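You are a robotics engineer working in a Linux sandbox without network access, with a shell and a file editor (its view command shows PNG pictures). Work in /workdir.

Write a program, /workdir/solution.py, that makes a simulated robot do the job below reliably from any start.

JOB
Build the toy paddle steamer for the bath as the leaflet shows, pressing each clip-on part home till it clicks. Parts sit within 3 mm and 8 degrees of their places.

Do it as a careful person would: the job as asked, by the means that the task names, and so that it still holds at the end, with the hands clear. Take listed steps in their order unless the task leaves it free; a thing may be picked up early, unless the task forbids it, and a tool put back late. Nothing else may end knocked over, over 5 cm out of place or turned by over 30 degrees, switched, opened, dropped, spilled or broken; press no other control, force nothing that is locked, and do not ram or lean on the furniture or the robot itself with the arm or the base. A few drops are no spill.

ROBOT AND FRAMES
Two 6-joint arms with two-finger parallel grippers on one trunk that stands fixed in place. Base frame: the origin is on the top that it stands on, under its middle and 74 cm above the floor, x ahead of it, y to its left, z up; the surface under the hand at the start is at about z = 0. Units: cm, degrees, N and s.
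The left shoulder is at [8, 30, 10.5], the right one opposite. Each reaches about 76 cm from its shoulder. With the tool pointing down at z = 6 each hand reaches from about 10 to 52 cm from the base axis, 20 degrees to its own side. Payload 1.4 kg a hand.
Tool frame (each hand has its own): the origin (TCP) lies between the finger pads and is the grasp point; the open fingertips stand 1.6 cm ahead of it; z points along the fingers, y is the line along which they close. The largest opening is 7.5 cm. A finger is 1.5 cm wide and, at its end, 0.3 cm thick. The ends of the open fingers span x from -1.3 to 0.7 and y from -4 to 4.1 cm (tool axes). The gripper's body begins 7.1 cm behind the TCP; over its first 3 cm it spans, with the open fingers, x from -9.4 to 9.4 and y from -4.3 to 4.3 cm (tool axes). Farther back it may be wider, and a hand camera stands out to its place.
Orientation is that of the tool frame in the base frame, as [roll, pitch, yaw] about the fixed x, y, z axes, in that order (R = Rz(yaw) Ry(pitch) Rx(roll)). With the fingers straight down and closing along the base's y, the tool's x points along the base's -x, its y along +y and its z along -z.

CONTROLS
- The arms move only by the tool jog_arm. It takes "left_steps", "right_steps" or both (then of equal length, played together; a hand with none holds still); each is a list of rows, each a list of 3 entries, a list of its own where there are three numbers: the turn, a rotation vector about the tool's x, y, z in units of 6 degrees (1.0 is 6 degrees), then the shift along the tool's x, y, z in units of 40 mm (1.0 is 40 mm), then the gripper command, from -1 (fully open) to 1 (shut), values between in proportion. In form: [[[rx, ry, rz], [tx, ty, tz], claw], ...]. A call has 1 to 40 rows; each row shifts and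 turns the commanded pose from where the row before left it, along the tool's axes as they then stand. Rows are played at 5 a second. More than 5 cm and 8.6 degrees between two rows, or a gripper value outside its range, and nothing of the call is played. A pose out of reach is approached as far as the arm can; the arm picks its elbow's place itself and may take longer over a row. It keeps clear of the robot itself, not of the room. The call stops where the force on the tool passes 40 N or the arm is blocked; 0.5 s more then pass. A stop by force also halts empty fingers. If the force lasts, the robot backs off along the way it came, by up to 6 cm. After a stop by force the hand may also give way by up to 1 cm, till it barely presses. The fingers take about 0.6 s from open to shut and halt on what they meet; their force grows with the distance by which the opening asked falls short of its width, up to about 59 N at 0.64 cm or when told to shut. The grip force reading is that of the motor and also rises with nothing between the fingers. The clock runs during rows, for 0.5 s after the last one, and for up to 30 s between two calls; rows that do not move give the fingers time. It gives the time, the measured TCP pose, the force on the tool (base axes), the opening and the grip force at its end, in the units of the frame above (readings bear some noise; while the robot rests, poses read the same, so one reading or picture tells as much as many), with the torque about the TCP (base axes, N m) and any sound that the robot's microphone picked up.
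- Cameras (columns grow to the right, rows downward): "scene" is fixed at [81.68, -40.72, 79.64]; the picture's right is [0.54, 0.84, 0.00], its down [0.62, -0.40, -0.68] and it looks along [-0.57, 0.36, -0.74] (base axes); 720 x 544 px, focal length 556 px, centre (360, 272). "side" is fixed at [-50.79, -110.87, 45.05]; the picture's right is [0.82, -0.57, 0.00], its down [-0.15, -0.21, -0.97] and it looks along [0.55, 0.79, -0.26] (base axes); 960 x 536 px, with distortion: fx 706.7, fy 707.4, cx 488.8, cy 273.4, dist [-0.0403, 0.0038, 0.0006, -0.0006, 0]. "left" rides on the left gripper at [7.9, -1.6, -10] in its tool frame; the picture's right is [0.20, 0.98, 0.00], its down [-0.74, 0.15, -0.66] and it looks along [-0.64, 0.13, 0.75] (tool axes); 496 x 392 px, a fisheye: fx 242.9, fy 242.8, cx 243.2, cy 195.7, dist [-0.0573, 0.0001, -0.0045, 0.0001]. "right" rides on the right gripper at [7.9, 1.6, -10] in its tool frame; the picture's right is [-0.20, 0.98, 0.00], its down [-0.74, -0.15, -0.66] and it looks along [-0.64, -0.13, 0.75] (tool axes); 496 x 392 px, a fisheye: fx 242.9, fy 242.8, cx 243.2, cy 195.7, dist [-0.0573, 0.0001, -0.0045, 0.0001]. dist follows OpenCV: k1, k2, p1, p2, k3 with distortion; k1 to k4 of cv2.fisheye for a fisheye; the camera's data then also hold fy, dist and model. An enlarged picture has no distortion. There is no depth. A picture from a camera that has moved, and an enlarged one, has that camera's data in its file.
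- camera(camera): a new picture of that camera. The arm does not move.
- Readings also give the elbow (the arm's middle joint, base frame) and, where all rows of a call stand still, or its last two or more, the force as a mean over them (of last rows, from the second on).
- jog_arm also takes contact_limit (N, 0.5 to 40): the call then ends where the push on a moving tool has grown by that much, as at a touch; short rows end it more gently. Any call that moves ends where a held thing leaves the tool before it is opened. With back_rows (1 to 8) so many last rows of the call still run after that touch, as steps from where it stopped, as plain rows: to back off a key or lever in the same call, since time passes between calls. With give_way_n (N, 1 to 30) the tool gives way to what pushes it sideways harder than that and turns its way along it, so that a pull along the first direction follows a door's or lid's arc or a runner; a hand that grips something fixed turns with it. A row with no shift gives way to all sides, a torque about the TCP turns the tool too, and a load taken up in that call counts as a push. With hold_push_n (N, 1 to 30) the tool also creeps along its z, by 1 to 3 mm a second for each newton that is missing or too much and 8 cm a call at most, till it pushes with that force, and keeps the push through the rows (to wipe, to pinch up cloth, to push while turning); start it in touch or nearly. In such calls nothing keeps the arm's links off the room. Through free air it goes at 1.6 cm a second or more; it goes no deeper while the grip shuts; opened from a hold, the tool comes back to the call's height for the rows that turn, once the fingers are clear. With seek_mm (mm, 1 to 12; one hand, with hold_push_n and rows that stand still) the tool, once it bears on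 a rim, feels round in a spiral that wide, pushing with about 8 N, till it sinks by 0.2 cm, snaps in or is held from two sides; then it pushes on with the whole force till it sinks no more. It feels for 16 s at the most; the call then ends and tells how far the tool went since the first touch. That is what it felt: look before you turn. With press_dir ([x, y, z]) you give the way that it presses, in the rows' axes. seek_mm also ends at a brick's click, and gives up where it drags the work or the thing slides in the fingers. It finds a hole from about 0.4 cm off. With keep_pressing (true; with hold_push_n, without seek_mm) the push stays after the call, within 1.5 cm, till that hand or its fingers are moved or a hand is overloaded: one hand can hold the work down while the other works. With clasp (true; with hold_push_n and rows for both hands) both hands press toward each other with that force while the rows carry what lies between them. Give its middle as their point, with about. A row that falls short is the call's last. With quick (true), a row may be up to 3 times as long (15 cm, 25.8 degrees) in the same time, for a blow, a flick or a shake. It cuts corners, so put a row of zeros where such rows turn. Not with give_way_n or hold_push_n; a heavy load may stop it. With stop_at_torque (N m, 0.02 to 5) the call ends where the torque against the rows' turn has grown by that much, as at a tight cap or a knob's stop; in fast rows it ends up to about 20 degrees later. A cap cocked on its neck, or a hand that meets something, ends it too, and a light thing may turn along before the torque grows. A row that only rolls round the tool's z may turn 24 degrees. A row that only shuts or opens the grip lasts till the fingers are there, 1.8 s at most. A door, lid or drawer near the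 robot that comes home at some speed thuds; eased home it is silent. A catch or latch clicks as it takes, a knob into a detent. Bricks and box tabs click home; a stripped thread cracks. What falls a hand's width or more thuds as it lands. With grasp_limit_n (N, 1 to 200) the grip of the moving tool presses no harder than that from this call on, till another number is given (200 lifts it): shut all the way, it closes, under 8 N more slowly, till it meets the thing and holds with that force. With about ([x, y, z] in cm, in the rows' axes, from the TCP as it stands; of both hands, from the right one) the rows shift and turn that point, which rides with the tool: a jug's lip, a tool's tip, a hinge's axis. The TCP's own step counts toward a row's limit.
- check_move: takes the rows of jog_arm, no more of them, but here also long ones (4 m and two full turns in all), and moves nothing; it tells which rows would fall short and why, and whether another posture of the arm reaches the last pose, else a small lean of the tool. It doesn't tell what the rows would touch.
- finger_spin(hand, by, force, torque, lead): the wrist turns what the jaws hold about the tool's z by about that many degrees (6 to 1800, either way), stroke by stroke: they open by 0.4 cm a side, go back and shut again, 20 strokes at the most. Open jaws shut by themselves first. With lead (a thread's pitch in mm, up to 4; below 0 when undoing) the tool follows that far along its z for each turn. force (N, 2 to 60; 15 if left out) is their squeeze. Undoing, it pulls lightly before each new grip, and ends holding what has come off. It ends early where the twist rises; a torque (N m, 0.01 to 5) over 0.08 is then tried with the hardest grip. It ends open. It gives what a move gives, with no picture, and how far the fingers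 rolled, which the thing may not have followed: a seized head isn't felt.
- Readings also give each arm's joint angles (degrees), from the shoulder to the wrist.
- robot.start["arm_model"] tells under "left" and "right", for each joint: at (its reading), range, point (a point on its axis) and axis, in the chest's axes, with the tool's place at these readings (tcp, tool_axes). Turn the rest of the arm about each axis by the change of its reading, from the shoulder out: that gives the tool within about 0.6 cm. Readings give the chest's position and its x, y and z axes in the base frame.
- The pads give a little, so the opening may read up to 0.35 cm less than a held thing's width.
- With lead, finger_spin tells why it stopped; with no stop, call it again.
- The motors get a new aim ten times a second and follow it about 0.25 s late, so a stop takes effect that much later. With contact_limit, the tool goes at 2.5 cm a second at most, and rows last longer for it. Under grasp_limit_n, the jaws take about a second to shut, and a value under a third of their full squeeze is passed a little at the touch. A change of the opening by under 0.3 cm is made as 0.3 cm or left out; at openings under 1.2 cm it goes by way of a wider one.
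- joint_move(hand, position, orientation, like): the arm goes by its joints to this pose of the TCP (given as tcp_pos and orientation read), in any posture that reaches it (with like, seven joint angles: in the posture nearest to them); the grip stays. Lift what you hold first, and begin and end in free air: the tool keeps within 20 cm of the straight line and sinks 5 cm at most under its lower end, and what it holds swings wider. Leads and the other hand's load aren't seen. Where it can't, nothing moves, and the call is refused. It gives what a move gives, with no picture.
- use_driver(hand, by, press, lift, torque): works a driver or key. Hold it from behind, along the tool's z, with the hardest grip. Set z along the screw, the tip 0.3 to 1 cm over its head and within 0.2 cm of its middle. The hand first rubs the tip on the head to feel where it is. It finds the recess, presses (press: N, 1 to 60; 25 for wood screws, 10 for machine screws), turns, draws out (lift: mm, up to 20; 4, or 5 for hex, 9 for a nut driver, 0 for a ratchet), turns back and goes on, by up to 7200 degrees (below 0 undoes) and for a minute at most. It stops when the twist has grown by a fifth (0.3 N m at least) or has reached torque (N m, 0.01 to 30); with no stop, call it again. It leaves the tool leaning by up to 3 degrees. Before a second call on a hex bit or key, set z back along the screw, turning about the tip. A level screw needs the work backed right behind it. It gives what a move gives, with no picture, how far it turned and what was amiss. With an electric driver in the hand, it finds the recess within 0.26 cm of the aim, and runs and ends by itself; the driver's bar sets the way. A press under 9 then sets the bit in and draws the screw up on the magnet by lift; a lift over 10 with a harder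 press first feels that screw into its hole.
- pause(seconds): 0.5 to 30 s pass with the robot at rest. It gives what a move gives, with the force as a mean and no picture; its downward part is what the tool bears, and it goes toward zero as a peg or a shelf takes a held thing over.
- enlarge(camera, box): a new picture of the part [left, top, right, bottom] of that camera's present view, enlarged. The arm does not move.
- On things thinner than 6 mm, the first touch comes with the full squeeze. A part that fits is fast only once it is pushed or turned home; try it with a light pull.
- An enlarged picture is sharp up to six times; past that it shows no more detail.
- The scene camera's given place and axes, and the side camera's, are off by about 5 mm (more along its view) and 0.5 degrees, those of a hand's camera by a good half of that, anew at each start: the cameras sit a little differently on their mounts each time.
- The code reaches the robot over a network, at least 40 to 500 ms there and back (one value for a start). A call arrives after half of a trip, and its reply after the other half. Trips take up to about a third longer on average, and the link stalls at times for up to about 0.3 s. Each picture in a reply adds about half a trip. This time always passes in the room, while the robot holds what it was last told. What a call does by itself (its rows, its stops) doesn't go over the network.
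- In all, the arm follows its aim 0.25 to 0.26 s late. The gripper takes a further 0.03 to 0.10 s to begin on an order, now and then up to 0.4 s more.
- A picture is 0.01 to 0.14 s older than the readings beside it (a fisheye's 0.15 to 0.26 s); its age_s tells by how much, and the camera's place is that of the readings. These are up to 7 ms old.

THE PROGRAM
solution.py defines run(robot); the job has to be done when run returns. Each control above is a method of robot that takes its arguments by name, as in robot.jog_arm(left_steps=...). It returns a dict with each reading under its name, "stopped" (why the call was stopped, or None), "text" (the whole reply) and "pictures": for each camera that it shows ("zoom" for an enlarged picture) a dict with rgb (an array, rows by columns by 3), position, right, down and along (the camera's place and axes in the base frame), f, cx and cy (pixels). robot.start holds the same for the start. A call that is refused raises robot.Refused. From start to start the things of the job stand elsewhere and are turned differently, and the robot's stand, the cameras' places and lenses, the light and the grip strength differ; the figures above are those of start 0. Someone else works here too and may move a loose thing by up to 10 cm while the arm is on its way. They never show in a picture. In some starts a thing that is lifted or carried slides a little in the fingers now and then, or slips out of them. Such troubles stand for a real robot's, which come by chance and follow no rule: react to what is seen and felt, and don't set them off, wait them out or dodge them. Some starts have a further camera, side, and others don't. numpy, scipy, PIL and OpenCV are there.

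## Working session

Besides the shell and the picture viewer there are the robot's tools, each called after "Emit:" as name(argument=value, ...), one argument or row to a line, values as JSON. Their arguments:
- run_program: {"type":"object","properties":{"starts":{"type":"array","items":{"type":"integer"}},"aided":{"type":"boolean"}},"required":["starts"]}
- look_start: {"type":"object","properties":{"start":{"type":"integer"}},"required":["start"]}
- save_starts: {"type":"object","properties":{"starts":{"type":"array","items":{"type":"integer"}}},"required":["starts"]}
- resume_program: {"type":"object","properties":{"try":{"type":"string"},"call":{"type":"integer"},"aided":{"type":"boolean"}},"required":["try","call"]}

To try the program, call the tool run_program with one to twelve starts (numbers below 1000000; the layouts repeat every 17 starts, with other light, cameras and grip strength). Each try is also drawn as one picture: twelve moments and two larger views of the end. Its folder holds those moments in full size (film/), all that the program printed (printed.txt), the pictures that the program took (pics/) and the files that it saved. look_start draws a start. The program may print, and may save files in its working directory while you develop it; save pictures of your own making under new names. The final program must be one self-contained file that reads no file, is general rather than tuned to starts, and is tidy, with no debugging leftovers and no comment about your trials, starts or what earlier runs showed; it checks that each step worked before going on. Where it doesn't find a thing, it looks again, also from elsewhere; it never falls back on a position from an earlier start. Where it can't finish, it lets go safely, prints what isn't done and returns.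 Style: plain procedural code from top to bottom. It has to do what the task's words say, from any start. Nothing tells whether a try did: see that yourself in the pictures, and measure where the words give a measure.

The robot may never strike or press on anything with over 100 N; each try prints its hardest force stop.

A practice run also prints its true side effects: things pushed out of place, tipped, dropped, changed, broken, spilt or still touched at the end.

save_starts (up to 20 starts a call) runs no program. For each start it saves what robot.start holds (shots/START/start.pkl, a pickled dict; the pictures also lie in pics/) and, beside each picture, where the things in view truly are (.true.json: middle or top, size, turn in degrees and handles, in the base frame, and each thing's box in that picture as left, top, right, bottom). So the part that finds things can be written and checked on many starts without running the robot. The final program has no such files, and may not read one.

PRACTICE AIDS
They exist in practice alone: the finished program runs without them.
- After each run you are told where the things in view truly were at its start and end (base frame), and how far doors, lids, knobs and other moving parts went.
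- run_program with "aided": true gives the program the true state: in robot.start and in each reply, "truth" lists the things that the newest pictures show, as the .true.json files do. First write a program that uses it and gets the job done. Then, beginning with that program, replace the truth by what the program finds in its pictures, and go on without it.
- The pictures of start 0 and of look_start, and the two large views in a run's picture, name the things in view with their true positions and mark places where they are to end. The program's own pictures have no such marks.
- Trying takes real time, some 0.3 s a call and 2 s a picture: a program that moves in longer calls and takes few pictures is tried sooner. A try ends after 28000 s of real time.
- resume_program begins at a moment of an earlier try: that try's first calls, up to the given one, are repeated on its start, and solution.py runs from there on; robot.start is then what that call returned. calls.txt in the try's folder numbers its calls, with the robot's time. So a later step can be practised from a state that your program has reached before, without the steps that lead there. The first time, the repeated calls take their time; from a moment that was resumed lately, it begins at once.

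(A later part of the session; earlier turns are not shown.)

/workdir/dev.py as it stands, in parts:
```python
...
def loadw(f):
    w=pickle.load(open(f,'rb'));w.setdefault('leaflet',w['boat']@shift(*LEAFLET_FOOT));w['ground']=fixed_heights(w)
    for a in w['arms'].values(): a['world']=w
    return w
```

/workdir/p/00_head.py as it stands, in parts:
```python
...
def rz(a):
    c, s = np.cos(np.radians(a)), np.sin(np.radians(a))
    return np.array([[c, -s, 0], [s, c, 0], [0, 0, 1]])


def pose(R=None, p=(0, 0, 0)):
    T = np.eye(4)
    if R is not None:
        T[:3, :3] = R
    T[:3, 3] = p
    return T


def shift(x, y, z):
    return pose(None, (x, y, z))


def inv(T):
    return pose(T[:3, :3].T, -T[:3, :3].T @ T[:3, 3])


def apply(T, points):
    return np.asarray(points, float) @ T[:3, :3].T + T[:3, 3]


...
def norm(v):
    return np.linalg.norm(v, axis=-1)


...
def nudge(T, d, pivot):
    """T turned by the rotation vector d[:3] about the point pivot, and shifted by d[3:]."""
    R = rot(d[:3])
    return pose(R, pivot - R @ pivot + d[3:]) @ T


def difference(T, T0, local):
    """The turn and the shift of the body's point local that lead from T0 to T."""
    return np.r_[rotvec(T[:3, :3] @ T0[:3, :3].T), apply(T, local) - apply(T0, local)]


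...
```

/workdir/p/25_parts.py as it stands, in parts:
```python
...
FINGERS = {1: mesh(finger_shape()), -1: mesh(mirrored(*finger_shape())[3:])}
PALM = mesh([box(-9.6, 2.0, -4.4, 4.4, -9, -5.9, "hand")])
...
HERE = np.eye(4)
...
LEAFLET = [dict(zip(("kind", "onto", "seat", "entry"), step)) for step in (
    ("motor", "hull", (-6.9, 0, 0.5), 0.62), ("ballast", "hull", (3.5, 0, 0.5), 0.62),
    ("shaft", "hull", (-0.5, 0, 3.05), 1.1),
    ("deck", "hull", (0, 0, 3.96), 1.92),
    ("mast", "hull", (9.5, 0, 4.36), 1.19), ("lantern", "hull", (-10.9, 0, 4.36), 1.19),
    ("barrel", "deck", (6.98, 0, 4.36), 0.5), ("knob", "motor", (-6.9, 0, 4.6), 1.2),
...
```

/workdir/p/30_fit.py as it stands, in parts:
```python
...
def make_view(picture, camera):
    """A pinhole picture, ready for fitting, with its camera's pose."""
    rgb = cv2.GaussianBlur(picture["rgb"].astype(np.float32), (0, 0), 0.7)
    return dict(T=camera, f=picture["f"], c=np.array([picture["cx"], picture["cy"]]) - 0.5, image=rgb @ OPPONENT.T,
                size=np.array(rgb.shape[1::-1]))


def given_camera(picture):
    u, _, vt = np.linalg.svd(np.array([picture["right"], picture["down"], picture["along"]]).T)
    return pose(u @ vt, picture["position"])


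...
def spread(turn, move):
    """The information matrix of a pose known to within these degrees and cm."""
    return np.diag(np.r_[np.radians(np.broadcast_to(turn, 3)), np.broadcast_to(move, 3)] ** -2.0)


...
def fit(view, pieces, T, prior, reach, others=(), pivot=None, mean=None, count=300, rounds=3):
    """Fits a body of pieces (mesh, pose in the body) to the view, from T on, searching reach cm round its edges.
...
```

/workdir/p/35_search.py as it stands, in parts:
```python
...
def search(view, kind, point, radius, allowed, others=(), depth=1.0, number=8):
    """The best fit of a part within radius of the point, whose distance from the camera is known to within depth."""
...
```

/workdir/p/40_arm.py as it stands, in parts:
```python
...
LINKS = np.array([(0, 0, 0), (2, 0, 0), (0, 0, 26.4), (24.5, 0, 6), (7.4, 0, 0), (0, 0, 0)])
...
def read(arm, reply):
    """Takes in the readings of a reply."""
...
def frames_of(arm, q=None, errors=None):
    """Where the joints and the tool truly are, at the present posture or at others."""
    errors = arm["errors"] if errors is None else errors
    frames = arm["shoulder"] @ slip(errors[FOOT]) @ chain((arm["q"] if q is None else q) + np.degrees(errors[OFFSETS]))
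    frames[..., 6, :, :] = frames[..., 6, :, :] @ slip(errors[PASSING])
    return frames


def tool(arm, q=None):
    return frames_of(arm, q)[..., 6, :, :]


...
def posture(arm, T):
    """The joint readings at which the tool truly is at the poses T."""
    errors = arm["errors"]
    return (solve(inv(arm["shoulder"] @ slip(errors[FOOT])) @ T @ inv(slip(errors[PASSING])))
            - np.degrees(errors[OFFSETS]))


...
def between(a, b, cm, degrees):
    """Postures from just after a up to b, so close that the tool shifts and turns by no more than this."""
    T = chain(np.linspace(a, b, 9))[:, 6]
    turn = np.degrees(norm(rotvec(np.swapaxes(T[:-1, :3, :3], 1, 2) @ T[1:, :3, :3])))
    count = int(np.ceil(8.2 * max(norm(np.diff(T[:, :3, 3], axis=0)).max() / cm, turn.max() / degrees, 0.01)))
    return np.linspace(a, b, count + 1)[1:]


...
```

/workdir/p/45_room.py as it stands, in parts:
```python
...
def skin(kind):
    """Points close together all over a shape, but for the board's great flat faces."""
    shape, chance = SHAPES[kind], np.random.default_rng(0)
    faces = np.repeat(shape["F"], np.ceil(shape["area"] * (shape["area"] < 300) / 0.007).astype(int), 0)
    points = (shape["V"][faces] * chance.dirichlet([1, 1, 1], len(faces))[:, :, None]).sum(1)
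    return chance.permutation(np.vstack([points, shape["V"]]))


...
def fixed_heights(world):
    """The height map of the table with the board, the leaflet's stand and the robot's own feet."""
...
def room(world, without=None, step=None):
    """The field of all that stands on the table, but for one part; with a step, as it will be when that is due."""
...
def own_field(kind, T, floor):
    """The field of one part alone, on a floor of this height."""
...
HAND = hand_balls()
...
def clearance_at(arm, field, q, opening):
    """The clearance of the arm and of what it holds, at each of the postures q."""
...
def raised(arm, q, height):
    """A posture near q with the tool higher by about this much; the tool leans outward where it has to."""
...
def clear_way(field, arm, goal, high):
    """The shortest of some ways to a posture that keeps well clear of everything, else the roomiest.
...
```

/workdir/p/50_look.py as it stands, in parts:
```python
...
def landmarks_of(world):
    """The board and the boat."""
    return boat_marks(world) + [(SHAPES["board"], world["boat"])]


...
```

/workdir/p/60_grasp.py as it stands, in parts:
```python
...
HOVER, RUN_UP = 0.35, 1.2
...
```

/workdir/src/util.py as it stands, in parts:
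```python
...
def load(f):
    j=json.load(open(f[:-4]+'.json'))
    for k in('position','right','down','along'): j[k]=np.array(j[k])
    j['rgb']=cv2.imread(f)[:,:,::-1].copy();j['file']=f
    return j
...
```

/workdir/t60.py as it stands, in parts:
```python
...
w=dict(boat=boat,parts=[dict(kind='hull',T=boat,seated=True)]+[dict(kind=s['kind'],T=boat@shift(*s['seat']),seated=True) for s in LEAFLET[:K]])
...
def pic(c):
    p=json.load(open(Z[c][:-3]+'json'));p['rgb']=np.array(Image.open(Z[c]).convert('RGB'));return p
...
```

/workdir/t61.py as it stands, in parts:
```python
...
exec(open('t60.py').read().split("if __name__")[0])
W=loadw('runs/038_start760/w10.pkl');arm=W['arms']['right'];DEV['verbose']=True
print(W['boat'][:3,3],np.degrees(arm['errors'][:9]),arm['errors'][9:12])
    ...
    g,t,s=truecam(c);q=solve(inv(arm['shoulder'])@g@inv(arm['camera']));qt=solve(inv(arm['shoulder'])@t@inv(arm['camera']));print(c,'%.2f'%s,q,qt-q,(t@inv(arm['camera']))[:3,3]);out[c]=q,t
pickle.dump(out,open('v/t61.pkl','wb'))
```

```bash
cd /workdir; cat > t62.py <<'EOF'
from dev import *
DEV['verbose']=True
W=loadw('runs/038_start760/w10.pkl');arm=W['arms']['right'];out=pickle.load(open('v/t61.pkl','rb'))
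boat=pose(rz(-90),(42.45,2.47,.9));M=boat@inv(W['boat'])
for p in W['parts']:
    if p['T'] is not None: p['T']=M@p['T']
W['leaflet']=M@W['leaflet'];W['boat']=boat
for a in W['arms'].values(): a['errors']=np.zeros(24)
W['ground']=fixed_heights(W)
q0=posture(arm,out[717][1]@inv(arm['camera']));q1=raised(arm,posture(arm,out[722][1]@inv(arm['camera'])),RUN_UP)
arm['aim']=arm['q']=q0;arm['gap']=3.6
field=room(W);way=clear_way(field,arm,q1,False)
print(q0,np.array(way),tool(arm,np.array(way))[:,:3,3],sep='\n')
path=[q0]
for q in np.repeat(way,2,0): path.extend(between(path[-1],q,4,8))
print(len(path))
q=np.vstack([between(a,b,1,3) for a,b in zip([q0]+way,way)])
fs={p['kind']:own_field(p['kind'],p['T'],0) for p in W['parts'] if p['seated'] and p['kind'] in('mast','cabin','lantern','knob')}
for x in q: print(np.round(x),tool(arm,x)[:3,3],'%.2f'%clearance_at(arm,field,x[None],3.6)[0],' '.join('%s %.2f'%(k,clearance_at(arm,f,x[None],3.6)[0]) for k,f in fs.items()))
EOF
python t62.py
```

```text
travel right [ 0.37 -5.81 39.13 68.96 24.41 43.36] 4 short 0.11 
[ 26.66  44.9  -35.48  68.24  23.23 119.1 ]
[[ 26.66  41.   -35.48  68.24  23.23 119.1 ]
 [ 26.66  31.9  -35.48  68.24  23.23 119.1 ]
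 [  0.37  -7.2   35.6   73.89  24.41  43.36]
 [  0.37  -5.81  39.13  68.96  24.41  43.36]]
[[ 48.17   2.47  14.31]
 [ 47.07   1.91  22.21]
 [ 21.38 -20.28  10.19]
 [ 21.38 -20.28   8.19]]
20
[ 27.  44. -35.  68.  23. 119.] [48.29  2.52 11.74] 0.54 mast 0.54 lantern 1.60 knob 1.60 cabin 1.60
[ 27.  43. -35.  68.  23. 119.] [48.26  2.51 12.6 ] 0.77 mast 0.77 lantern 1.60 knob 1.60 cabin 1.60
[ 27.  42. -35.  68.  23. 119.] [48.22  2.49 13.46] 1.17 mast 1.17 lantern 1.60 knob 1.60 cabin 1.60
[ 27.  41. -35.  68.  23. 119.] [48.17  2.47 14.31] 1.46 mast 1.46 lantern 1.60 knob 1.60 cabin 1.60
[ 27.  40. -35.  68.  23. 119.] [48.1   2.43 15.2 ] 1.60 mast 1.60 lantern 1.60 knob 1.60 cabin 1.60
[ 27.  39. -35.  68.  23. 119.] [48.02  2.39 16.08] 1.60 mast 1.60 lantern 1.60 knob 1.60 cabin 1.60
[ 27.  38. -35.  68.  23. 119.] [47.93  2.34 16.97] 1.60 mast 1.60 lantern 1.60 knob 1.60 cabin 1.60
[ 27.  37. -35.  68.  23. 119.] [47.82  2.29 17.85] 1.60 mast 1.60 lantern 1.60 knob 1.60 cabin 1.60
[ 27.  36. -35.  68.  23. 119.] [47.7   2.23 18.73] 1.60 mast 1.60 lantern 1.60 knob 1.60 cabin 1.60
[ 27.  35. -35.  68.  23. 119.] [47.56  2.16 19.6 ] 1.60 mast 1.60 lantern 1.60 knob 1.60 cabin 1.60
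[ 27.  34. -35.  68.  23. 119.] [47.41  2.08 20.48] 1.60 mast 1.60 lantern 1.60 knob 1.60 cabin 1.60
[ 27.  33. -35.  68.  23. 119.] [47.25  2.   21.35] 1.60 mast 1.60 lantern 1.60 knob 1.60 cabin 1.60
[ 27.  32. -35.  68.  23. 119.] [47.07  1.91 22.21] 1.60 mast 1.60 lantern 1.60 knob 1.60 cabin 1.60
[ 26.  31. -34.  68.  23. 117.] [46.76  1.19 21.91] 1.60 mast 1.60 lantern 1.60 knob 1.60 cabin 1.60
[ 25.  30. -32.  69.  23. 115.] [46.43  0.47 21.61] 1.60 mast 1.60 lantern 1.60 knob 1.60 cabin 1.60
[ 25.  29. -30.  69.  23. 113.] [46.08 -0.25 21.3 ] 1.60 mast 1.60 lantern 1.60 knob 1.60 cabin 1.60
[ 24.  28. -28.  69.  23. 112.] [45.71 -0.96 20.99] 1.60 mast 1.60 lantern 1.60 knob 1.60 cabin 1.60
[ 23.  27. -27.  69.  23. 110.] [45.31 -1.68 20.69] 1.60 mast 1.60 lantern 1.60 knob 1.60 cabin 1.60
[ 23.  26. -25.  69.  23. 108.] [44.9  -2.38 20.38] 1.60 mast 1.60 lantern 1.60 knob 1.60 cabin 1.60
[ 22.  25. -23.  69.  23. 106.] [44.47 -3.09 20.07] 1.60 mast 1.60 lantern 1.60 knob 1.60 cabin 1.60
[ 21.  24. -21.  69.  23. 104.] [44.01 -3.78 19.76] 1.60 mast 1.60 lantern 1.60 knob 1.60 cabin 1.60
[ 21.  23. -19.  70.  23. 102.] [43.54 -4.47 19.46] 1.60 mast 1.60 lantern 1.60 knob 1.60 cabin 1.60
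[ 20.  22. -18.  70.  24. 100.] [43.04 -5.16 19.15] 1.60 mast 1.60 lantern 1.60 knob 1.60 cabin 1.60
[ 19.  21. -16.  70.  24.  98.] [42.53 -5.84 18.84] 1.60 mast 1.60 lantern 1.60 knob 1.60 cabin 1.60
[ 19.  20. -14.  70.  24.  96.] [42.   -6.5  18.53] 1.60 mast 1.60 lantern 1.60 knob 1.60 cabin 1.60
[ 18.  19. -12.  70.  24.  94.] [41.45 -7.17 18.22] 1.60 mast 1.60 lantern 1.60 knob 1.60 cabin 1.60
[ 17.  18. -11.  70.  24.  93.] [40.88 -7.82 17.92] 1.60 mast 1.60 lantern 1.60 knob 1.60 cabin 1.60
[17. 17. -9. 70. 24. 91.] [40.29 -8.46 17.61] 1.60 mast 1.60 lantern 1.60 knob 1.60 cabin 1.60
[16. 16. -7. 71. 24. 89.] [39.69 -9.1  17.3 ] 1.60 mast 1.60 lantern 1.60 knob 1.60 cabin 1.60
[15. 15. -5. 71. 24. 87.] [39.07 -9.72 17.  ] 1.60 mast 1.60 lantern 1.60 knob 1.60 cabin 1.60
[15. 14. -3. 71. 24. 85.] [ 38.43 -10.33  16.69] 1.60 mast 1.60 lantern 1.60 knob 1.60 cabin 1.60
[14. 13. -2. 71. 24. 83.] [ 37.78 -10.93  16.39] 1.60 mast 1.60 lantern 1.60 knob 1.60 cabin 1.60
[14. 12.  0. 71. 24. 81.] [ 37.11 -11.52  16.09] 1.60 mast 1.60 lantern 1.60 knob 1.60 cabin 1.60
[13. 11.  2. 71. 24. 79.] [ 36.43 -12.1   15.78] 1.60 mast 1.60 lantern 1.60 knob 1.60 cabin 1.60
[12. 10.  4. 71. 24. 77.] [ 35.73 -12.67  15.48] 1.60 mast 1.60 lantern 1.60 knob 1.60 cabin 1.60
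[12.  9.  5. 71. 24. 76.] [ 35.02 -13.22  15.18] 1.60 mast 1.60 lantern 1.60 knob 1.60 cabin 1.60
[11.  8.  7. 72. 24. 74.] [ 34.3  -13.76  14.88] 1.60 mast 1.60 lantern 1.60 knob 1.60 cabin 1.60
[10.  7.  9. 72. 24. 72.] [ 33.56 -14.28  14.58] 1.60 mast 1.60 lantern 1.60 knob 1.60 cabin 1.60
[10.  6. 11. 72. 24. 70.] [ 32.81 -14.79  14.28] 1.60 mast 1.60 lantern 1.60 knob 1.60 cabin 1.60
[ 9.  6. 12. 72. 24. 68.] [ 32.05 -15.29  13.99] 1.60 mast 1.60 lantern 1.60 knob 1.60 cabin 1.60
[ 8.  5. 14. 72. 24. 66.] [ 31.28 -15.77  13.69] 1.60 mast 1.60 lantern 1.60 knob 1.60 cabin 1.60
[ 8.  4. 16. 72. 24. 64.] [ 30.5  -16.24  13.39] 1.60 mast 1.60 lantern 1.60 knob 1.60 cabin 1.60
[ 7.  3. 18. 72. 24. 62.] [ 29.71 -16.69  13.1 ] 1.60 mast 1.60 lantern 1.60 knob 1.60 cabin 1.60
[ 6.  2. 20. 73. 24. 60.] [ 28.91 -17.12  12.81] 1.60 mast 1.60 lantern 1.60 knob 1.60 cabin 1.60
[ 6.  1. 21. 73. 24. 59.] [ 28.1  -17.54  12.51] 1.60 mast 1.60 lantern 1.60 knob 1.60 cabin 1.60
[ 5. -0. 23. 73. 24. 57.] [ 27.28 -17.94  12.22] 1.60 mast 1.60 lantern 1.60 knob 1.60 cabin 1.60
[ 4. -1. 25. 73. 24. 55.] [ 26.45 -18.33  11.93] 1.60 mast 1.60 lantern 1.60 knob 1.60 cabin 1.60
[ 4. -2. 27. 73. 24. 53.] [ 25.62 -18.7   11.64] 1.60 mast 1.60 lantern 1.60 knob 1.60 cabin 1.60
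[ 3. -3. 28. 73. 24. 51.] [ 24.78 -19.05  11.35] 1.60 mast 1.60 lantern 1.60 knob 1.60 cabin 1.60
[ 2. -4. 30. 73. 24. 49.] [ 23.94 -19.38  11.06] 1.60 mast 1.60 lantern 1.60 knob 1.60 cabin 1.60
[ 2. -5. 32. 74. 24. 47.] [ 23.09 -19.7   10.77] 1.60 mast 1.60 lantern 1.60 knob 1.60 cabin 1.60
[ 1. -6. 34. 74. 24. 45.] [ 22.24 -20.    10.48] 1.60 mast 1.60 lantern 1.60 knob 1.60 cabin 1.60
[ 0. -7. 36. 74. 24. 43.] [ 21.38 -20.28  10.19] 1.60 mast 1.60 lantern 1.60 knob 1.60 cabin 1.60
[ 0. -7. 37. 72. 24. 43.] [ 21.4  -20.28   9.52] 1.60 mast 1.60 lantern 1.60 knob 1.60 cabin 1.60
[ 0. -6. 38. 71. 24. 43.] [ 21.4  -20.28   8.86] 1.60 mast 1.60 lantern 1.60 knob 1.60 cabin 1.60
[ 0. -6. 39. 69. 24. 43.] [ 21.38 -20.28   8.19] 1.60 mast 1.60 lantern 1.60 knob 1.60 cabin 1.60
```

```bash
cd /workdir; cat >> t62.py <<'EOF'
print('-----')
pts={p['kind']:apply(p['T'],skin(p['kind'])[:3000]) for p in W['parts'] if p['seated']}
print({k:v[:,2].max().round(1) for k,v in pts.items()}, pts['mast'].mean(0))
for x in q[::2]:
    F=frames_of(arm,x);T=F[6];loc=HAND[:,:3]+np.outer(HAND[:,4]*3.6,[0,1,0]);c=apply(T,loc);r=HAND[:,3]
    c=np.vstack([c,apply(F[2],np.linspace(0,LINKS[3],5)),apply(F[3],np.array([LINKS[4],(7,0,5.3),(7,0,8.3)]))]);r=np.r_[r,[4.8]*6,3.7,3.7]
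    s=''
    for k in ('mast','cabin','guard'):
        d=KDTree(pts[k]).query(c)[0]-r;i=d.argmin();s+=' %s %.1f %s'%(k,d[i],np.round(loc[i],1) if i<len(loc) else 'arm%d'%(i-len(loc)))
    print(np.round(T[:3,3],1),s)
EOF
python t62.py | sed -n '/-----/,$p'; grep -h "boat support" runs/038_*/log.txt | wc -l; sed -n 1,60p p/85_dev.py
```

```text
-----
{'hull': np.float64(6.4), 'motor': np.float64(6.8), 'ballast': np.float64(3.8), 'shaft': np.float64(6.5), 'deck': np.float64(6.4), 'mast': np.float64(14.4), 'lantern': np.float64(9.2), 'barrel': np.float64(7.9), 'knob': np.float64(8.3), 'cabin': np.float64(9.3), 'guard': np.float64(8.2)} [42.45 -7.03  8.86]
[48.3  2.5 11.7]  mast 1.0 [-8.3 -3.  -7.7] cabin 2.5 [-0.7 -1.9  1.2] guard 2.3 [-0.7 -1.9  1.2]
[48.2  2.5 13.5]  mast 1.5 [-8.3 -3.  -7.7] cabin 4.0 [-0.7 -1.9  1.2] guard 3.9 [-0.7 -1.9  1.2]
[48.1  2.4 15.2]  mast 2.1 [-8.9 -3.1 -6.6] cabin 5.4 [-0.7 -1.9  1.2] guard 5.5 [-0.7 -1.9  1.2]
[47.9  2.3 17. ]  mast 3.2 [-8.9 -3.1 -6.6] cabin 6.8 [-0.7 -1.9  1.2] guard 7.2 [-0.7 -1.9  1.2]
[47.7  2.2 18.7]  mast 4.4 [-8.9 -3.1 -6.6] cabin 8.3 [-0.7 -1.9  1.2] guard 8.9 [-0.7 -1.9  1.2]
[47.4  2.1 20.5]  mast 5.7 [-8.9 -3.1 -6.6] cabin 9.8 [-0.7 -1.9  1.2] guard 10.6 [-0.7 -1.9  1.2]
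[47.1  1.9 22.2]  mast 7.1 [-8.9 -3.1 -6.6] cabin 11.4 [-0.7 -1.9  1.2] guard 12.3 [-0.7 -1.9  1.2]
[46.4  0.5 21.6]  mast 7.2 [-8.9 -3.1 -6.6] cabin 10.8 [-0.7 -1.9  1.2] guard 12.0 [-0.7 -1.9  1.2]
[45.7 -1.  21. ]  mast 6.4 [-3.3 -2.3 -2.4] cabin 10.2 [-0.7 -1.9  1.2] guard 12.0 [-0.7 -1.9  1.2]
[44.9 -2.4 20.4]  mast 5.3 [-2.  -2.1 -0.7] cabin 9.6 [-0.7 -1.9  1.2] guard 12.1 [-0.7  1.9  1.2]
[44.  -3.8 19.8]  mast 4.2 [-1.2 -2.   0.5] cabin 9.2 [-0.7 -1.9  1.2] guard 12.2 [-0.3  1.9  1.2]
[43.  -5.2 19.1]  mast 3.2 [-0.7 -1.9  1.2] cabin 9.2 [-0.7 -1.9  1.2] guard 12.5 [0.5 1.9 1.2]
[42.  -6.5 18.5]  mast 2.8 [-0.7 -1.9  1.2] cabin 9.3 [ 0.1 -1.9  1.2] guard 12.7 [-0.7  1.9  1.2]
[40.9 -7.8 17.9]  mast 2.4 [-0.7  1.9  1.2] cabin 9.5 [0.5 1.9 1.2] guard 13.0 [-0.7  1.9  1.2]
[39.7 -9.1 17.3]  mast 2.2 [-0.3  1.9  1.2] cabin 9.7 [0.5 1.9 1.2] guard 13.6 [-0.7  1.9  1.2]
[ 38.4 -10.3  16.7]  mast 3.0 [0.5 1.9 1.2] cabin 10.0 [0.5 1.9 1.2] guard 14.3 [0.1 1.9 1.2]
[ 37.1 -11.5  16.1]  mast 4.4 [0.5 1.9 1.2] cabin 10.4 [0.5 1.9 1.2] guard 15.3 [0.5 1.9 1.2]
[ 35.7 -12.7  15.5]  mast 6.1 [0.5 1.9 1.2] cabin 11.1 [0.5 1.9 1.2] guard 16.4 [0.5 1.9 1.2]
[ 34.3 -13.8  14.9]  mast 7.9 [0.5 1.9 1.2] cabin 12.1 [0.5 1.9 1.2] guard 17.7 [0.5 1.9 1.2]
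[ 32.8 -14.8  14.3]  mast 9.7 [0.5 1.9 1.2] cabin 13.2 [0.5 1.9 1.2] guard 19.0 [0.1 1.9 1.2]
[ 31.3 -15.8  13.7]  mast 11.5 [-0.3  1.9  1.2] cabin 14.4 [0.5 1.9 1.2] guard 20.5 [-0.3  1.9  1.2]
[ 29.7 -16.7  13.1]  mast 13.2 [-0.7  1.9  1.2] cabin 15.8 [0.5 1.9 1.2] guard 22.0 [-0.7  1.9  1.2]
[ 28.1 -17.5  12.5]  mast 14.9 [ 0.1  2.8 -4.7] cabin 17.3 [0.5 1.9 1.2] guard 23.6 [-0.7  1.9  1.2]
[ 26.5 -18.3  11.9]  mast 16.4 [ 0.1  3.  -7.7] cabin 18.8 [0.5 1.9 1.2] guard 25.2 [-0.7  1.9  1.2]
[ 24.8 -19.   11.3]  mast 17.8 [-2.7  3.  -7.7] cabin 20.4 [0.5 1.9 1.2] guard 26.8 [-0.7  1.9  1.2]
[ 23.1 -19.7  10.8]  mast 19.0 [-2.7  3.  -7.7] cabin 21.9 [-0.7  1.9  1.2] guard 28.3 [-4.1  2.6 -3.5]
[ 21.4 -20.3  10.2]  mast 20.4 [-2.7  3.  -7.7] cabin 23.5 [-0.7  1.9  1.2] guard 29.4 [-5.9  3.1 -5.9]
[ 21.4 -20.3   8.9]  mast 20.3 [-2.7  3.  -7.7] cabin 23.4 [-1.6  2.8 -4.7] guard 29.1 [-5.9  3.1 -5.9]
454
import pickle
np.set_printoptions(precision=2, suppress=True, linewidth=200)
DEV = dict(n=0, world=None, t0=time.time(), show=True)


def note(*a):
    w = DEV["world"]
    t = max(arm["reply"]["time_s"] for arm in w["arms"].values()) if w else 0
    with open("log.txt", "a") as f:
        print("%6.1f #%d c%.0f" % (t, DEV.get("call", 0), time.process_time()), *["%.2f" % x if isinstance(x, float) else x for x in a], file=f)


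def rss():


def show(tag, view, bodies, others=()):
    if not DEV["show"]:
        return
    im = np.clip(view["image"] @ np.linalg.inv(OPPONENT).T, 0, 255).astype(np.uint8)
    if len(bodies):
        p = edge_points(view, bodies, others, 400)
        if len(p["uv"]):
            w, s = edge_peaks(view, p, 3)
            for uv, ok in zip(p["uv"] + .5, (s * np.exp(-.5 * (w / .8) ** 2)).sum(1) > .1):
                cv2.rectangle(im, (int(uv[0]), int(uv[1])), (int(uv[0]) + 1, int(uv[1]) + 1), (0, 255, 0) if ok else (255, 0, 255), -1)
    DEV["n"] += 1
    os.makedirs("d", exist_ok=True)
    cv2.imwrite("d/%03d_%s.jpg" % (DEV["n"], tag), im[:, :, ::-1], [cv2.IMWRITE_JPEG_QUALITY, 85])
    note("   pic", DEV["n"], tag)


def keep(tag, view, others=(), **data):
    names = {id(s): k for k, s in SHAPES.items()}; names.update({id(FINGERS[1]): 1, id(FINGERS[-1]): -1, id(PALM): "palm"})
    os.makedirs("k", exist_ok=True); DEV["k"] = DEV.get("k", 0) + 1
    pickle.dump(dict(data, png=cv2.imencode(".png", DEV["rgb"])[1], view={k: v for k, v in view.items() if k != "image"}, call=DEV.get("call"),
                     others=[(names[id(s)], T) for s, T in others]), open("k/%03d_%s.pkl" % (DEV["k"], tag), "wb"))


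def save(world, name="world.pkl"):
    robot = world["robot"]; world["call"] = DEV.get("call", 0); note("saved", name, "call", world["call"])
    for a in list(world["arms"].values()) + [world]: a["robot"] = None
    pickle.dump(world, open(name, "wb"))
    for a in list(world["arms"].values()) + [world]: a["robot"] = robot


def restore(robot, path):
    world = DEV["world"] = pickle.load(open(path, "rb"))
    world["robot"] = robot; robot.n = world.get("call", 0); world.setdefault("snap", 0); world.setdefault("alarms_left", 4); world.setdefault("leaflet", world["boat"] @ shift(*LEAFLET_FOOT)); world.setdefault("surveyed", True); world["ground"] = fixed_heights(world)
    for a in world["arms"].values(): a["robot"] = robot; a["world"] = world; a.setdefault("adrift", False)
    for p in world["parts"]: p.setdefault("moves", 0); p.setdefault("last", None); p.setdefault("searches", 0); p.setdefault("fast", p["seated"] and p["kind"] in CLIPS); p["failed"] = 0
    return world


class Spy:
    """Logs what is unusual in the replies and keeps the truth."""
    KNOWN = ("tcp_pos", "orientation", "wrist_", "finger_gap", "gripper_force", "joint", "elbow", "chest", "time_s", "of its own", "mean force", "stops so far")

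    def __init__(self, robot):
        self.robot, self.start, self.Refused, self.n = robot, robot.start, robot.Refused, 0
```

```bash
cd /workdir; cat > t63.py <<'EOF'
import glob,re
tot=0
for f in sorted(glob.glob('runs/03[458]_*/log.txt')):
    L=[l.rstrip() for l in open(f) if ' pic ' not in l];step=''
    for i,l in enumerate(L):
        if ' STEP ' in l: step=l.split('STEP')[1].split('rss')[0]
        if 'boat support' in l and ' locate ' in L[i-1]:
            print(f[5:17],step,L[i-1].split()[0],re.sub(' +',' ',L[i-1].split('locate')[1]),'|',re.sub(' +',' ',l.split('boat support')[1]))
EOF
python t63.py | cut -c1-200 | head -70; python t63.py | wc -l
```

```text
035_start396  3 deck  688.1  left reach 0.40 support 0.20 n 273 [ 0.11 0.14 -0.48] [ 0.01 -0.15 0.16] chi 9.8 |  0.20 [0. 0. 0.] [0. 0. 0.]
035_start396  3 deck  693.8  left reach 0.40 support 0.21 n 251 [-0.15 0.13 0.08] [-0.06 0. 0.26] chi 6.4 |  0.20 [0. 0. 0.] [0. 0. 0.]
035_start396  0 motor  1741.8  left reach 0.40 support 0.17 n 480 [-0.07 0.06 -0.22] [-0.31 0.13 -0.09] chi 10.6 |  0.15 [0. 0. 0.] [0. 0. 0.]
035_start396  0 motor  1746.1  left reach 0.40 support 0.15 n 359 [ 0.06 -0.04 0.22] [ 0.03 0.01 -0.29] chi 7.7 |  0.12 [0. 0. 0.] [0. 0. 0.]
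035_start396  0 motor  1978.2  left reach 0.40 support 0.15 n 484 [ 0.19 0.01 -0.35] [-0.23 0.05 -0.02] chi 7.7 |  0.13 [0. 0. 0.] [0. 0. 0.]
035_start396  0 motor  1982.4  left reach 0.40 support 0.17 n 355 [-0.19 0.23 -0.59] [-0.09 -0.23 -0.16] chi 16.0 |  0.15 [0. 0. 0.] [0. 0. 0.]
035_start396  0 motor  2032.1  left reach 0.40 support 0.16 n 488 [-0.1 0.33 -0.16] [-0.24 -0.11 -0.07] chi 7.3 |  0.15 [0. 0. 0.] [0. 0. 0.]
035_start396  0 motor  2036.3  left reach 0.40 support 0.17 n 361 [-0.12 0.19 -0.14] [-0.13 -0.17 -0.16] chi 6.8 |  0.13 [0. 0. 0.] [0. 0. 0.]
035_start396  0 motor  2084.0  left reach 0.40 support 0.15 n 483 [-0.22 -0.15 -0.2 ] [-0.19 0. 0.21] chi 9.1 |  0.15 [0. 0. 0.] [0. 0. 0.]
035_start396  0 motor  2088.3  left reach 0.40 support 0.16 n 356 [-0.43 -0.29 0.24] [-0.03 -0.09 -0.32] chi 15.9 |  0.13 [0. 0. 0.] [0. 0. 0.]
035_start396  0 motor  2142.3  left reach 0.40 support 0.28 n 669 [ 0.54 -0.12 -0.16] [-0.18 0.37 0.36] chi 27.8 |  0.24 [0. 0. 0.] [0. 0. 0.]
035_start396  0 motor  2146.5  left reach 0.40 support 0.14 n 484 [ 0.03 -0.04 -0. ] [0.33 0.07 0.2 ] chi 11.5 |  0.12 [0. 0. 0.] [0. 0. 0.]
12
```

```bash
cd /workdir; cat > t64.py <<'EOF'
import glob,re,numpy as np
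rows=[]
for f in sorted(glob.glob('runs/03[458]_*/log.txt')):
    L=[l.rstrip() for l in open(f) if ' pic ' not in l];step=None
    for i,l in enumerate(L):
        if ' STEP ' in l: step=l.split('STEP')[1].split('rss')[0]
        m=re.search(r'locate (\w+) reach ([\d.]+) support ([-\d.]+) n (\d+) \[(.*?)\] \[(.*?)\] chi ([\d.]+)',l)
        if m and step: rows.append((f[5:17],step,l.split()[0],float(m[3]),int(m[4]),np.array(m[5].split(),float),float(m[7])))
s=np.array([r[3] for r in rows]);n=np.array([r[4] for r in rows]);chi=np.array([r[6] for r in rows]);a=np.array([np.linalg.norm(r[5][:2]) for r in rows])
print(len(rows),np.percentile(s,[.1,.5,1,5,25,50]),np.percentile(chi,[50,95,99,99.9]),np.percentile(a,[50,95,99,99.9]))
for r in rows:
    if r[3]<.55 or r[6]>60: print(r)
EOF
python t64.py | cut -c1-160 | head -70
```

```text
5629 [0.13   0.17   0.2028 0.66   0.75   0.78  ] [ 3.9    19.     34.488  66.7372] [0.20248457 0.6768013  0.89704894 1.19211009]
('034_start215', ' 3 deck ', '557.8', 0.53, 614, array([ 0.05, -0.69, -0.34]), 17.0)
('034_start301', ' 19 look_over', '3287.5', 0.68, 368, array([-0.22, -0.26,  0.41]), 73.1)
('034_start301', ' 19 look_over', '3298.2', 0.77, 325, array([-0.03,  0.07,  0.66]), 79.1)
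('035_start396', ' 3 deck ', '688.1', 0.2, 273, array([ 0.11,  0.14, -0.48]), 9.8)
('035_start396', ' 3 deck ', '693.8', 0.21, 251, array([-0.15,  0.13,  0.08]), 6.4)
('035_start396', ' 3 deck ', '700.4', 0.19, 614, array([-0.47,  0.04,  0.11]), 16.5)
('035_start396', ' 19 look_over', '731.7', 0.26, 609, array([0.49, 0.06, 0.19]), 18.6)
('035_start396', ' 19 look_over', '731.7', 0.13, 505, array([ 0.19,  0.32, -0.37]), 11.9)
('035_start396', ' 19 look_over', '735.6', 0.27, 618, array([ 0.73, -0.21,  0.04]), 32.6)
('035_start396', ' 19 look_over', '735.6', 0.17, 486, array([ 0.18,  0.16, -0.47]), 34.2)
('035_start396', ' 19 look_over', '740.6', 0.18, 628, array([-0.02,  0.09, -0.38]), 16.8)
('035_start396', ' 19 look_over', '740.6', 0.18, 603, array([-0.28, -0.63, -0.05]), 26.3)
('035_start396', ' 19 look_over', '745.6', 0.28, 691, array([ 0.69, -0.05, -0.16]), 26.8)
('035_start396', ' 19 look_over', '745.6', 0.13, 557, array([ 0.5 ,  0.22, -0.6 ]), 34.6)
('035_start396', ' 19 look_over', '749.5', 0.26, 700, array([ 0.79, -0.27, -0.13]), 30.8)
('035_start396', ' 19 look_over', '749.5', 0.16, 560, array([-0.22,  0.14,  0.43]), 15.5)
('035_start396', ' 19 look_over', '754.4', 0.19, 635, array([ 0.11,  0.12, -0.15]), 14.5)
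('035_start396', ' 19 look_over', '754.4', 0.24, 635, array([ 0.08,  0.11, -0.68]), 52.4)
('035_start396', ' 0 motor ', '760.1', 0.24, 644, array([0.4 , 0.08, 0.11]), 13.3)
('035_start396', ' 0 motor ', '764.8', 0.27, 649, array([ 0.57,  0.07, -0.49]), 29.7)
('035_start396', ' 0 motor ', '781.4', 0.23, 551, array([-0.01,  0.05, -0.53]), 26.3)
('035_start396', ' 0 motor ', '789.4', 0.22, 637, array([ 0.29,  0.33, -0.04]), 18.6)
('035_start396', ' 0 motor ', '803.1', 0.26, 652, array([ 0.4 , -0.25, -0.41]), 26.5)
('035_start396', ' 0 motor ', '818.0', 0.25, 511, array([ 0.09,  0.16, -0.32]), 21.8)
('035_start396', ' 0 motor ', '833.5', 0.27, 656, array([-0.54,  0.36,  0.55]), 15.6)
('035_start396', ' 0 motor ', '849.4', 0.19, 651, array([-0.35,  0.6 , -0.1 ]), 21.7)
('035_start396', ' 0 motor ', '853.4', 0.23, 562, array([ 0.02, -0.03,  0.55]), 27.4)
('035_start396', ' 0 motor ', '858.5', 0.22, 731, array([ 0.47,  0.45, -0.12]), 17.6)
('035_start396', ' 0 motor ', '862.4', 0.17, 723, array([ 0.12,  0.18, -0.34]), 9.7)
('035_start396', ' 0 motor ', '866.4', 0.18, 516, array([0.06, 0.23, 0.01]), 3.0)
('035_start396', ' 0 motor ', '872.5', 0.17, 420, array([ 0.08, -0.48, -0.35]), 17.8)
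('035_start396', ' 0 motor ', '888.9', 0.23, 521, array([ 0.3 , -0.31,  0.  ]), 12.3)
('035_start396', ' 0 motor ', '904.9', 0.23, 528, array([ 0.3 ,  0.14, -0.07]), 25.4)
('035_start396', ' 0 motor ', '919.8', 0.27, 638, array([ 0.68, -0.26,  0.03]), 38.2)
('035_start396', ' 0 motor ', '934.6', 0.24, 486, array([ 0.09,  0.02, -0.22]), 19.4)
('035_start396', ' 0 motor ', '947.5', 0.24, 516, array([ 0.1 , -0.21,  0.67]), 22.6)
('035_start396', ' 0 motor ', '951.4', 0.29, 713, array([ 0.65, -0.05,  0.14]), 17.8)
('035_start396', ' 0 motor ', '956.5', 0.17, 701, array([-0.06,  0.01,  0.2 ]), 10.2)
('035_start396', ' 0 motor ', '960.4', 0.3, 607, array([-0.21, -0.25,  0.77]), 31.0)
('035_start396', ' 0 motor ', '966.6', 0.24, 242, array([-0.06, -0.42,  0.06]), 8.0)
('035_start396', ' 0 motor ', '980.1', 0.21, 702, array([ 0.23,  0.1 , -0.03]), 4.8)
('035_start396', ' 0 motor ', '994.8', 0.25, 536, array([ 0.21, -0.3 , -0.36]), 5.6)
('035_start396', ' 0 motor ', '1010.3', 0.21, 479, array([ 0.28,  0.44, -0.23]), 12.7)
('035_start396', ' 0 motor ', '1014.5', 0.16, 543, array([-0.18, -0.26,  0.21]), 29.7)
('035_start396', ' 0 motor ', '1020.6', 0.11, 947, array([-0.26,  0.14,  0.58]), 13.6)
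('035_start396', ' 0 motor ', '1024.0', 0.21, 699, array([ 1.1 , -0.31, -0.01]), 30.6)
('035_start396', ' 0 motor ', '1028.7', 0.23, 530, array([ 0.46, -0.07,  0.44]), 23.5)
('035_start396', ' 0 motor ', '1033.1', 0.17, 487, array([ 0.03, -0.  , -0.26]), 6.1)
('035_start396', ' 0 motor ', '1040.7', 0.13, 808, array([ 0.09, -0.23, -0.18]), 18.6)
('035_start396', ' 0 motor ', '1050.4', 0.28, 648, array([0.84, 0.06, 0.17]), 22.2)
('035_start396', ' 0 motor ', '1065.2', 0.26, 540, array([-0.02,  0.05, -0.47]), 20.2)
('035_start396', ' 0 motor ', '1079.5', 0.24, 304, array([0.15, 0.18, 0.29]), 14.0)
('035_start396', ' 0 motor ', '1083.5', 0.24, 482, array([ 0.16,  0.56, -0.13]), 16.3)
('035_start396', ' 0 motor ', '1090.9', 0.19, 1002, array([0.47, 0.22, 0.19]), 55.5)
('035_start396', ' 0 motor ', '1095.5', 0.2, 699, array([ 0.42, -0.1 ,  0.04]), 24.7)
('035_start396', ' 0 motor ', '1100.3', 0.28, 652, array([ 0.84, -0.23,  0.52]), 28.2)
('035_start396', ' 0 motor ', '1104.7', 0.25, 337, array([-0.1 , -0.15, -0.05]), 2.5)
('035_start396', ' 0 motor ', '1112.9', 0.12, 988, array([-0.05, -0.04,  0.14]), 0.9)
('035_start396', ' 0 motor ', '1119.0', 0.28, 650, array([ 0.46, -0.13, -0.24]), 23.8)
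('035_start396', ' 0 motor ', '1133.8', 0.24, 546, array([ 0.08,  0.17, -0.47]), 19.3)
('035_start396', ' 0 motor ', '1147.5', 0.25, 685, array([ 0.53, -0.13, -0.32]), 14.5)
('035_start396', ' 0 motor ', '1152.1', 0.28, 659, array([ 0.44, -0.09, -0.08]), 18.3)
('035_start396', ' 0 motor ', '1166.1', 0.23, 606, array([ 0.3 ,  0.1 , -0.23]), 28.3)
('035_start396', ' 0 motor ', '1169.5', 0.25, 652, array([0.52, 0.34, 0.11]), 16.7)
('035_start396', ' 0 motor ', '1186.2', 0.29, 648, array([ 0.31, -0.08, -0.04]), 27.3)
('035_start396', ' 0 motor ', '1200.3', 0.21, 578, array([-0.24, -0.1 , -0.25]), 13.8)
('035_start396', ' 0 motor ', '1215.9', 0.31, 628, array([-0.24,  0.28, -0.75]), 35.7)
('035_start396', ' 0 motor ', '1232.0', 0.22, 553, array([-0.08, -0.02,  0.77]), 35.4)
('035_start396', ' 0 motor ', '1236.2', 0.22, 728, array([0.63, 0.23, 0.19]), 47.4)
```

```bash
cd /workdir; cat > t64.py <<'EOF'
import glob,re,numpy as np
rows=[]
for f in sorted(glob.glob('runs/03[3458]_*/log.txt')):
    if '396' in f: continue
    L=[l.rstrip() for l in open(f) if ' pic ' not in l];step=None
    for i,l in enumerate(L):
        if ' STEP ' in l: step=l.split('STEP')[1].split('rss')[0]
        m=re.search(r'locate (\w+) reach ([\d.]+) support ([-\d.]+) n (\d+) \[(.*?)\] \[(.*?)\] chi ([\d.]+)',l)
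        if m and step: rows.append((f[5:17],step,l.split()[0],float(m[3]),int(m[4]),np.array(m[5].split(),float),float(m[7]),L[i+1].split()[3] if i+1<len(L) else ''))
s=np.array([r[3] for r in rows]);n=np.array([r[4] for r in rows]);chi=np.array([r[6] for r in rows]);a=np.array([np.linalg.norm(r[5][:2]) for r in rows])
print(len(rows),np.percentile(s,[.1,.5,1,5,25,50]),np.percentile(chi,[50,95,99,99.9]),np.percentile(a,[50,95,99,99.9]))
for r in rows:
    if r[3]<.61 or r[6]>50: print(*r)
EOF
python t64.py | cut -c1-160 | head -60
```

```text
5470 [0.54469 0.59    0.62    0.69    0.75    0.78   ] [ 3.8    17.555  30.3    64.1674] [0.19924859 0.66871142 0.87654697 1.20273074]
034_start123  10 guard  1244.6 0.56 396 [-0.53  0.24 -0.18] 11.0 refit
034_start123  10 guard  1267.6 0.59 386 [-0.56  0.13 -0.04] 10.8 refit
034_start142  1 ballast  178.4 0.6 411 [0.27 0.03 0.13] 2.8 refit
034_start179  9 guard  733.0 0.6 369 [-0.35  0.11 -0.05] 3.3 identify
034_start215  1 ballast  340.9 0.6 450 [ 0.25  0.17 -0.24] 5.9 refit
034_start215  3 deck  557.8 0.53 614 [ 0.05 -0.69 -0.34] 17.0 refit
034_start215  3 deck  583.9 0.55 281 [-0.53 -0.15 -0.03] 30.3 settled
034_start215  3 deck  586.8 0.59 254 [-0.37 -0.39 -0.11] 14.3 settled
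034_start215  3 deck  618.4 0.6 622 [ 0.15 -0.63 -0.23] 14.0 refit
034_start215  3 deck  993.7 0.55 644 [-0.   -0.49 -0.15] 8.5 refit
034_start215  3 deck  1019.4 0.6 241 [ 0.14 -0.06 -0.16] 5.6 settled
034_start215  3 deck  1040.8 0.6 233 [ 0.09 -0.14 -0.07] 1.8 settled
034_start288  7 knob  836.4 0.59 416 [0.48 0.42 0.09] 9.3 refit
034_start301  19 look_over 3287.5 0.68 368 [-0.22 -0.26  0.41] 73.1 refit
034_start301  19 look_over 3298.2 0.77 325 [-0.03  0.07  0.66] 79.1 refit
035_start340  15 ring  1541.2 0.6 436 [ 0.49  0.41 -0.08] 15.7 refit
035_start377  13 funnel  2050.6 0.6 325 [-0.13  0.21 -0.1 ] 7.9 settled
035_start377  13 funnel  2054.1 0.6 324 [-0.14  0.08 -0.08] 2.4 settled
035_start377  13 funnel  2061.2 0.59 309 [ 0.09  0.24 -0.13] 12.2 settled
035_start377  13 funnel  2713.9 0.6 358 [ 0.17  0.18 -0.19] 12.6 settled
035_start377  13 funnel  2725.3 0.58 359 [-0.03 -0.2  -0.32] 5.8 settled
035_start377  13 funnel  2728.6 0.57 364 [0.07 0.06 0.02] 1.4 settled
035_start377  13 funnel  2757.3 0.56 359 [-0.03  0.09 -0.25] 3.6 settled
035_start377  13 funnel  2760.7 0.55 359 [-0.01 -0.06 -0.06] 1.4 settled
035_start377  13 funnel  2764.0 0.58 355 [-0.23  0.07 -0.1 ] 4.0 settled
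035_start377  13 funnel  2767.4 0.57 348 [-0.02  0.07 -0.12] 2.4 settled
035_start377  13 funnel  2770.9 0.58 358 [-0.03  0.05  0.  ] 0.8 settled
035_start377  13 funnel  2774.3 0.58 357 [ 0.04 -0.07  0.  ] 2.4 settled
035_start377  13 funnel  2777.7 0.57 356 [-0.16 -0.   -0.04] 3.2 settled
035_start436  6 barrel  1442.6 0.78 347 [-1.2  -0.76  0.2 ] 61.3 refit
035_start436  18 flag  2361.7 0.72 1013 [ 0.7  -0.12 -0.56] 56.4 refit
035_start454  3 deck  655.6 0.58 43 [-0.11 -0.02  0.03] 2.6 refit
035_start454  15 ring  1587.1 0.55 356 [ 0.55  0.33 -0.17] 14.2 refit
035_start482  9 guard  658.1 0.49 392 [-0.03  0.01  0.02] 0.6 refit
035_start514  10 guard  1112.8 0.57 407 [-0.48  0.38 -0.15] 11.4 refit
035_start541  7 knob  804.4 0.76 990 [-0.41  1.49  0.04] 56.7 refit
035_start541  19 look_over 2051.2 0.73 345 [ 0.22  0.51 -0.08] 54.7 refit
038_start587  5 lantern  650.3 0.54 299 [ 0.07 -0.03  0.14] 1.5 refit
038_start587  19 look_over 1913.3 0.72 351 [ 0.26  0.47 -0.07] 56.8 refit
038_start608  14 ring  1180.2 0.59 345 [-0.02  0.45 -0.14] 9.9 identify
038_start627  10 guard  811.9 0.8 567 [ 0.93  1.12 -0.39] 52.6 refit
038_start627  17 basket  1429.9 0.57 390 [ 0.03  0.2  -0.28] 11.1 refit
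038_start645  3 deck  406.0 0.59 34 [ 0.07 -0.04  0.17] 2.1 refit
038_start645  7 knob  657.6 0.57 438 [0.62 0.47 0.16] 14.6 refit
038_start649  4 mast  578.1 0.6 404 [ 0.05 -0.45  0.33] 19.0 refit
038_start668  3 deck  552.1 0.19 323 [-0.08  0.31 -0.16] 3.6 Traceback
038_start668  19 look_over 675.8 0.77 486 [ 0.08 -0.31 -0.35] 59.9 refit
038_start668  19 look_over 680.0 0.78 593 [ 0.05 -0.01 -0.42] 51.1 refit
038_start668  19 look_over 683.7 0.78 526 [ 0.13 -0.2  -0.38] 70.4 refit
038_start668  19 look_over 687.1 0.77 521 [ 0.1  -0.22 -0.34] 67.5 refit
038_start668  3 deck  933.5 0.6 20 [-0.05  0.01 -0.02] 0.6 refit
038_start668  11 wheelhouse  1755.8 0.24 326 [ 0.  -0.2 -0.2] 5.1 refit
038_start697  19 look_over 437.3 0.79 517 [-0.11  0.2  -0.13] 66.7 refit
038_start760  4 mast  450.1 0.75 353 [-0.69  1.25 -0.32] 66.8 refit
038_start760  9 guard  806.6 0.51 329 [-0.45 -0.03 -0.06] 8.2 refit
038_start760  15 ring  1348.7 0.55 363 [ 0.38  0.43 -0.1 ] 11.9 refit
```

```bash
cd /workdir; cat > t65.py <<'EOF'
import sys
sys.argv=['','039_start1015','42.45','2.47','10']
exec(open('t60.py').read().split("if __name__")[0])
W=loadw('runs/038_start760/w10.pkl');arm=W['arms']['right'];mid=boat[:3,3]
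def marks_for(K):
    w['parts']=[dict(kind='hull',T=boat,seated=True)]+[dict(kind=s['kind'],T=boat@shift(*s['seat']),seated=True) for s in LEAFLET[:K]]
    return landmarks_of(w)
def fing(cam,hand,gap):
    T=cam@inv(W['arms'][hand]['camera']);return [(f,T@shift(0,s*gap/2,0)) for s,f in FINGERS.items()]+[(PALM,T)]
def loc(view,marks,others,point,prior,reach):
    result=dict(support=-1)
    for wide in (reach,.5*reach,2*reach):
        if result['support']<.68:
            T=fit(view,marks,HERE,prior,wide,others,point,HERE,400,2+(wide>.4))['T']
            result=max(result,fit(view,marks,T,prior,.1,others,point,HERE,700,1),key=lambda r:r['support'])
    d=difference(result['T'],HERE,point);return result,d@prior@d
for wide,closes,K,hand,gap,pt in ((698,(701,703),9,'right',1.6,(48,3,6)),(773,(776,778),10,'right',.6,(37,3,6)),(834,(837,839),11,'right',2.6,(42.5,-1,9)),(918,(921,923),12,'right',1.9,(42.5,2.4,9)),(1052,(1055,1057),13,'left',1.9,(42.5,5.4,9))):
    marks=marks_for(K);p=pic(wide);view=make_view(p,given_camera(p));eye=view['T'][:3,3];res=[];o=fing(view['T'],hand,gap);pt=np.array(pt,float)
    for i in range(60):
        M=nudge(HERE,np.r_[np.radians(rng.normal(0,2.5,3)),rng.normal(0,1,3)],eye)
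        T=fit(view,marks[-1:],M,spread(3,1),1.0,o,mid,M,300)['T'];res.append(fit(view,marks[-1:],T,spread(3,1),.15,o,mid,T,400,2))
    r=max(res,key=lambda r:r['support']);C=inv(r['T']);view['T']=C@view['T'];o=fing(view['T'],hand,gap)
    r2,chi=loc(view,marks,o,pt,spread(.45,.2),.5);print(wide,'board %.2f all %.2f chi %.0f'%(r['support'],r2['support'],chi),'boat alone %.2f'%fit(view,marks[:-1],r2['T'],spread(.3,.1),.1,o,pt,r2['T'],700,1)['support'])
    C=inv(r2['T'])@C
    for c in closes:
        p=pic(c);view=make_view(p,C@given_camera(p));r,chi=loc(view,marks[:-1],fing(view['T'],hand,gap),pt,spread(.3,.12),.4);print('   ',c,'%.2f chi %.0f'%(r['support'],chi))
EOF
python t65.py
```

```text
698 board 0.71 all 0.78 chi 11 boat alone 0.71
    701 0.64 chi 6
    703 0.67 chi 5
773 board 0.66 all 0.63 chi 0 boat alone 0.57
    776 0.43 chi 44
    778 0.47 chi 39
834 board 0.61 all 0.54 chi 3 boat alone 0.45
    837 0.33 chi 3
    839 0.34 chi 14
918 board 0.63 all 0.51 chi 3 boat alone 0.35
    921 0.20 chi 2
    923 0.20 chi 7
1052 board 0.59 all 0.49 chi 8 boat alone 0.36
    1055 0.29 chi 4
    1057 0.30 chi 3
```

Emit:
save_starts(
  starts=[1015],
)

```text
shots/1015: start.pkl, pics/000_scene.true.json, pics/000_right.true.json, pics/000_left.true.json, pics/000_side.true.json
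```

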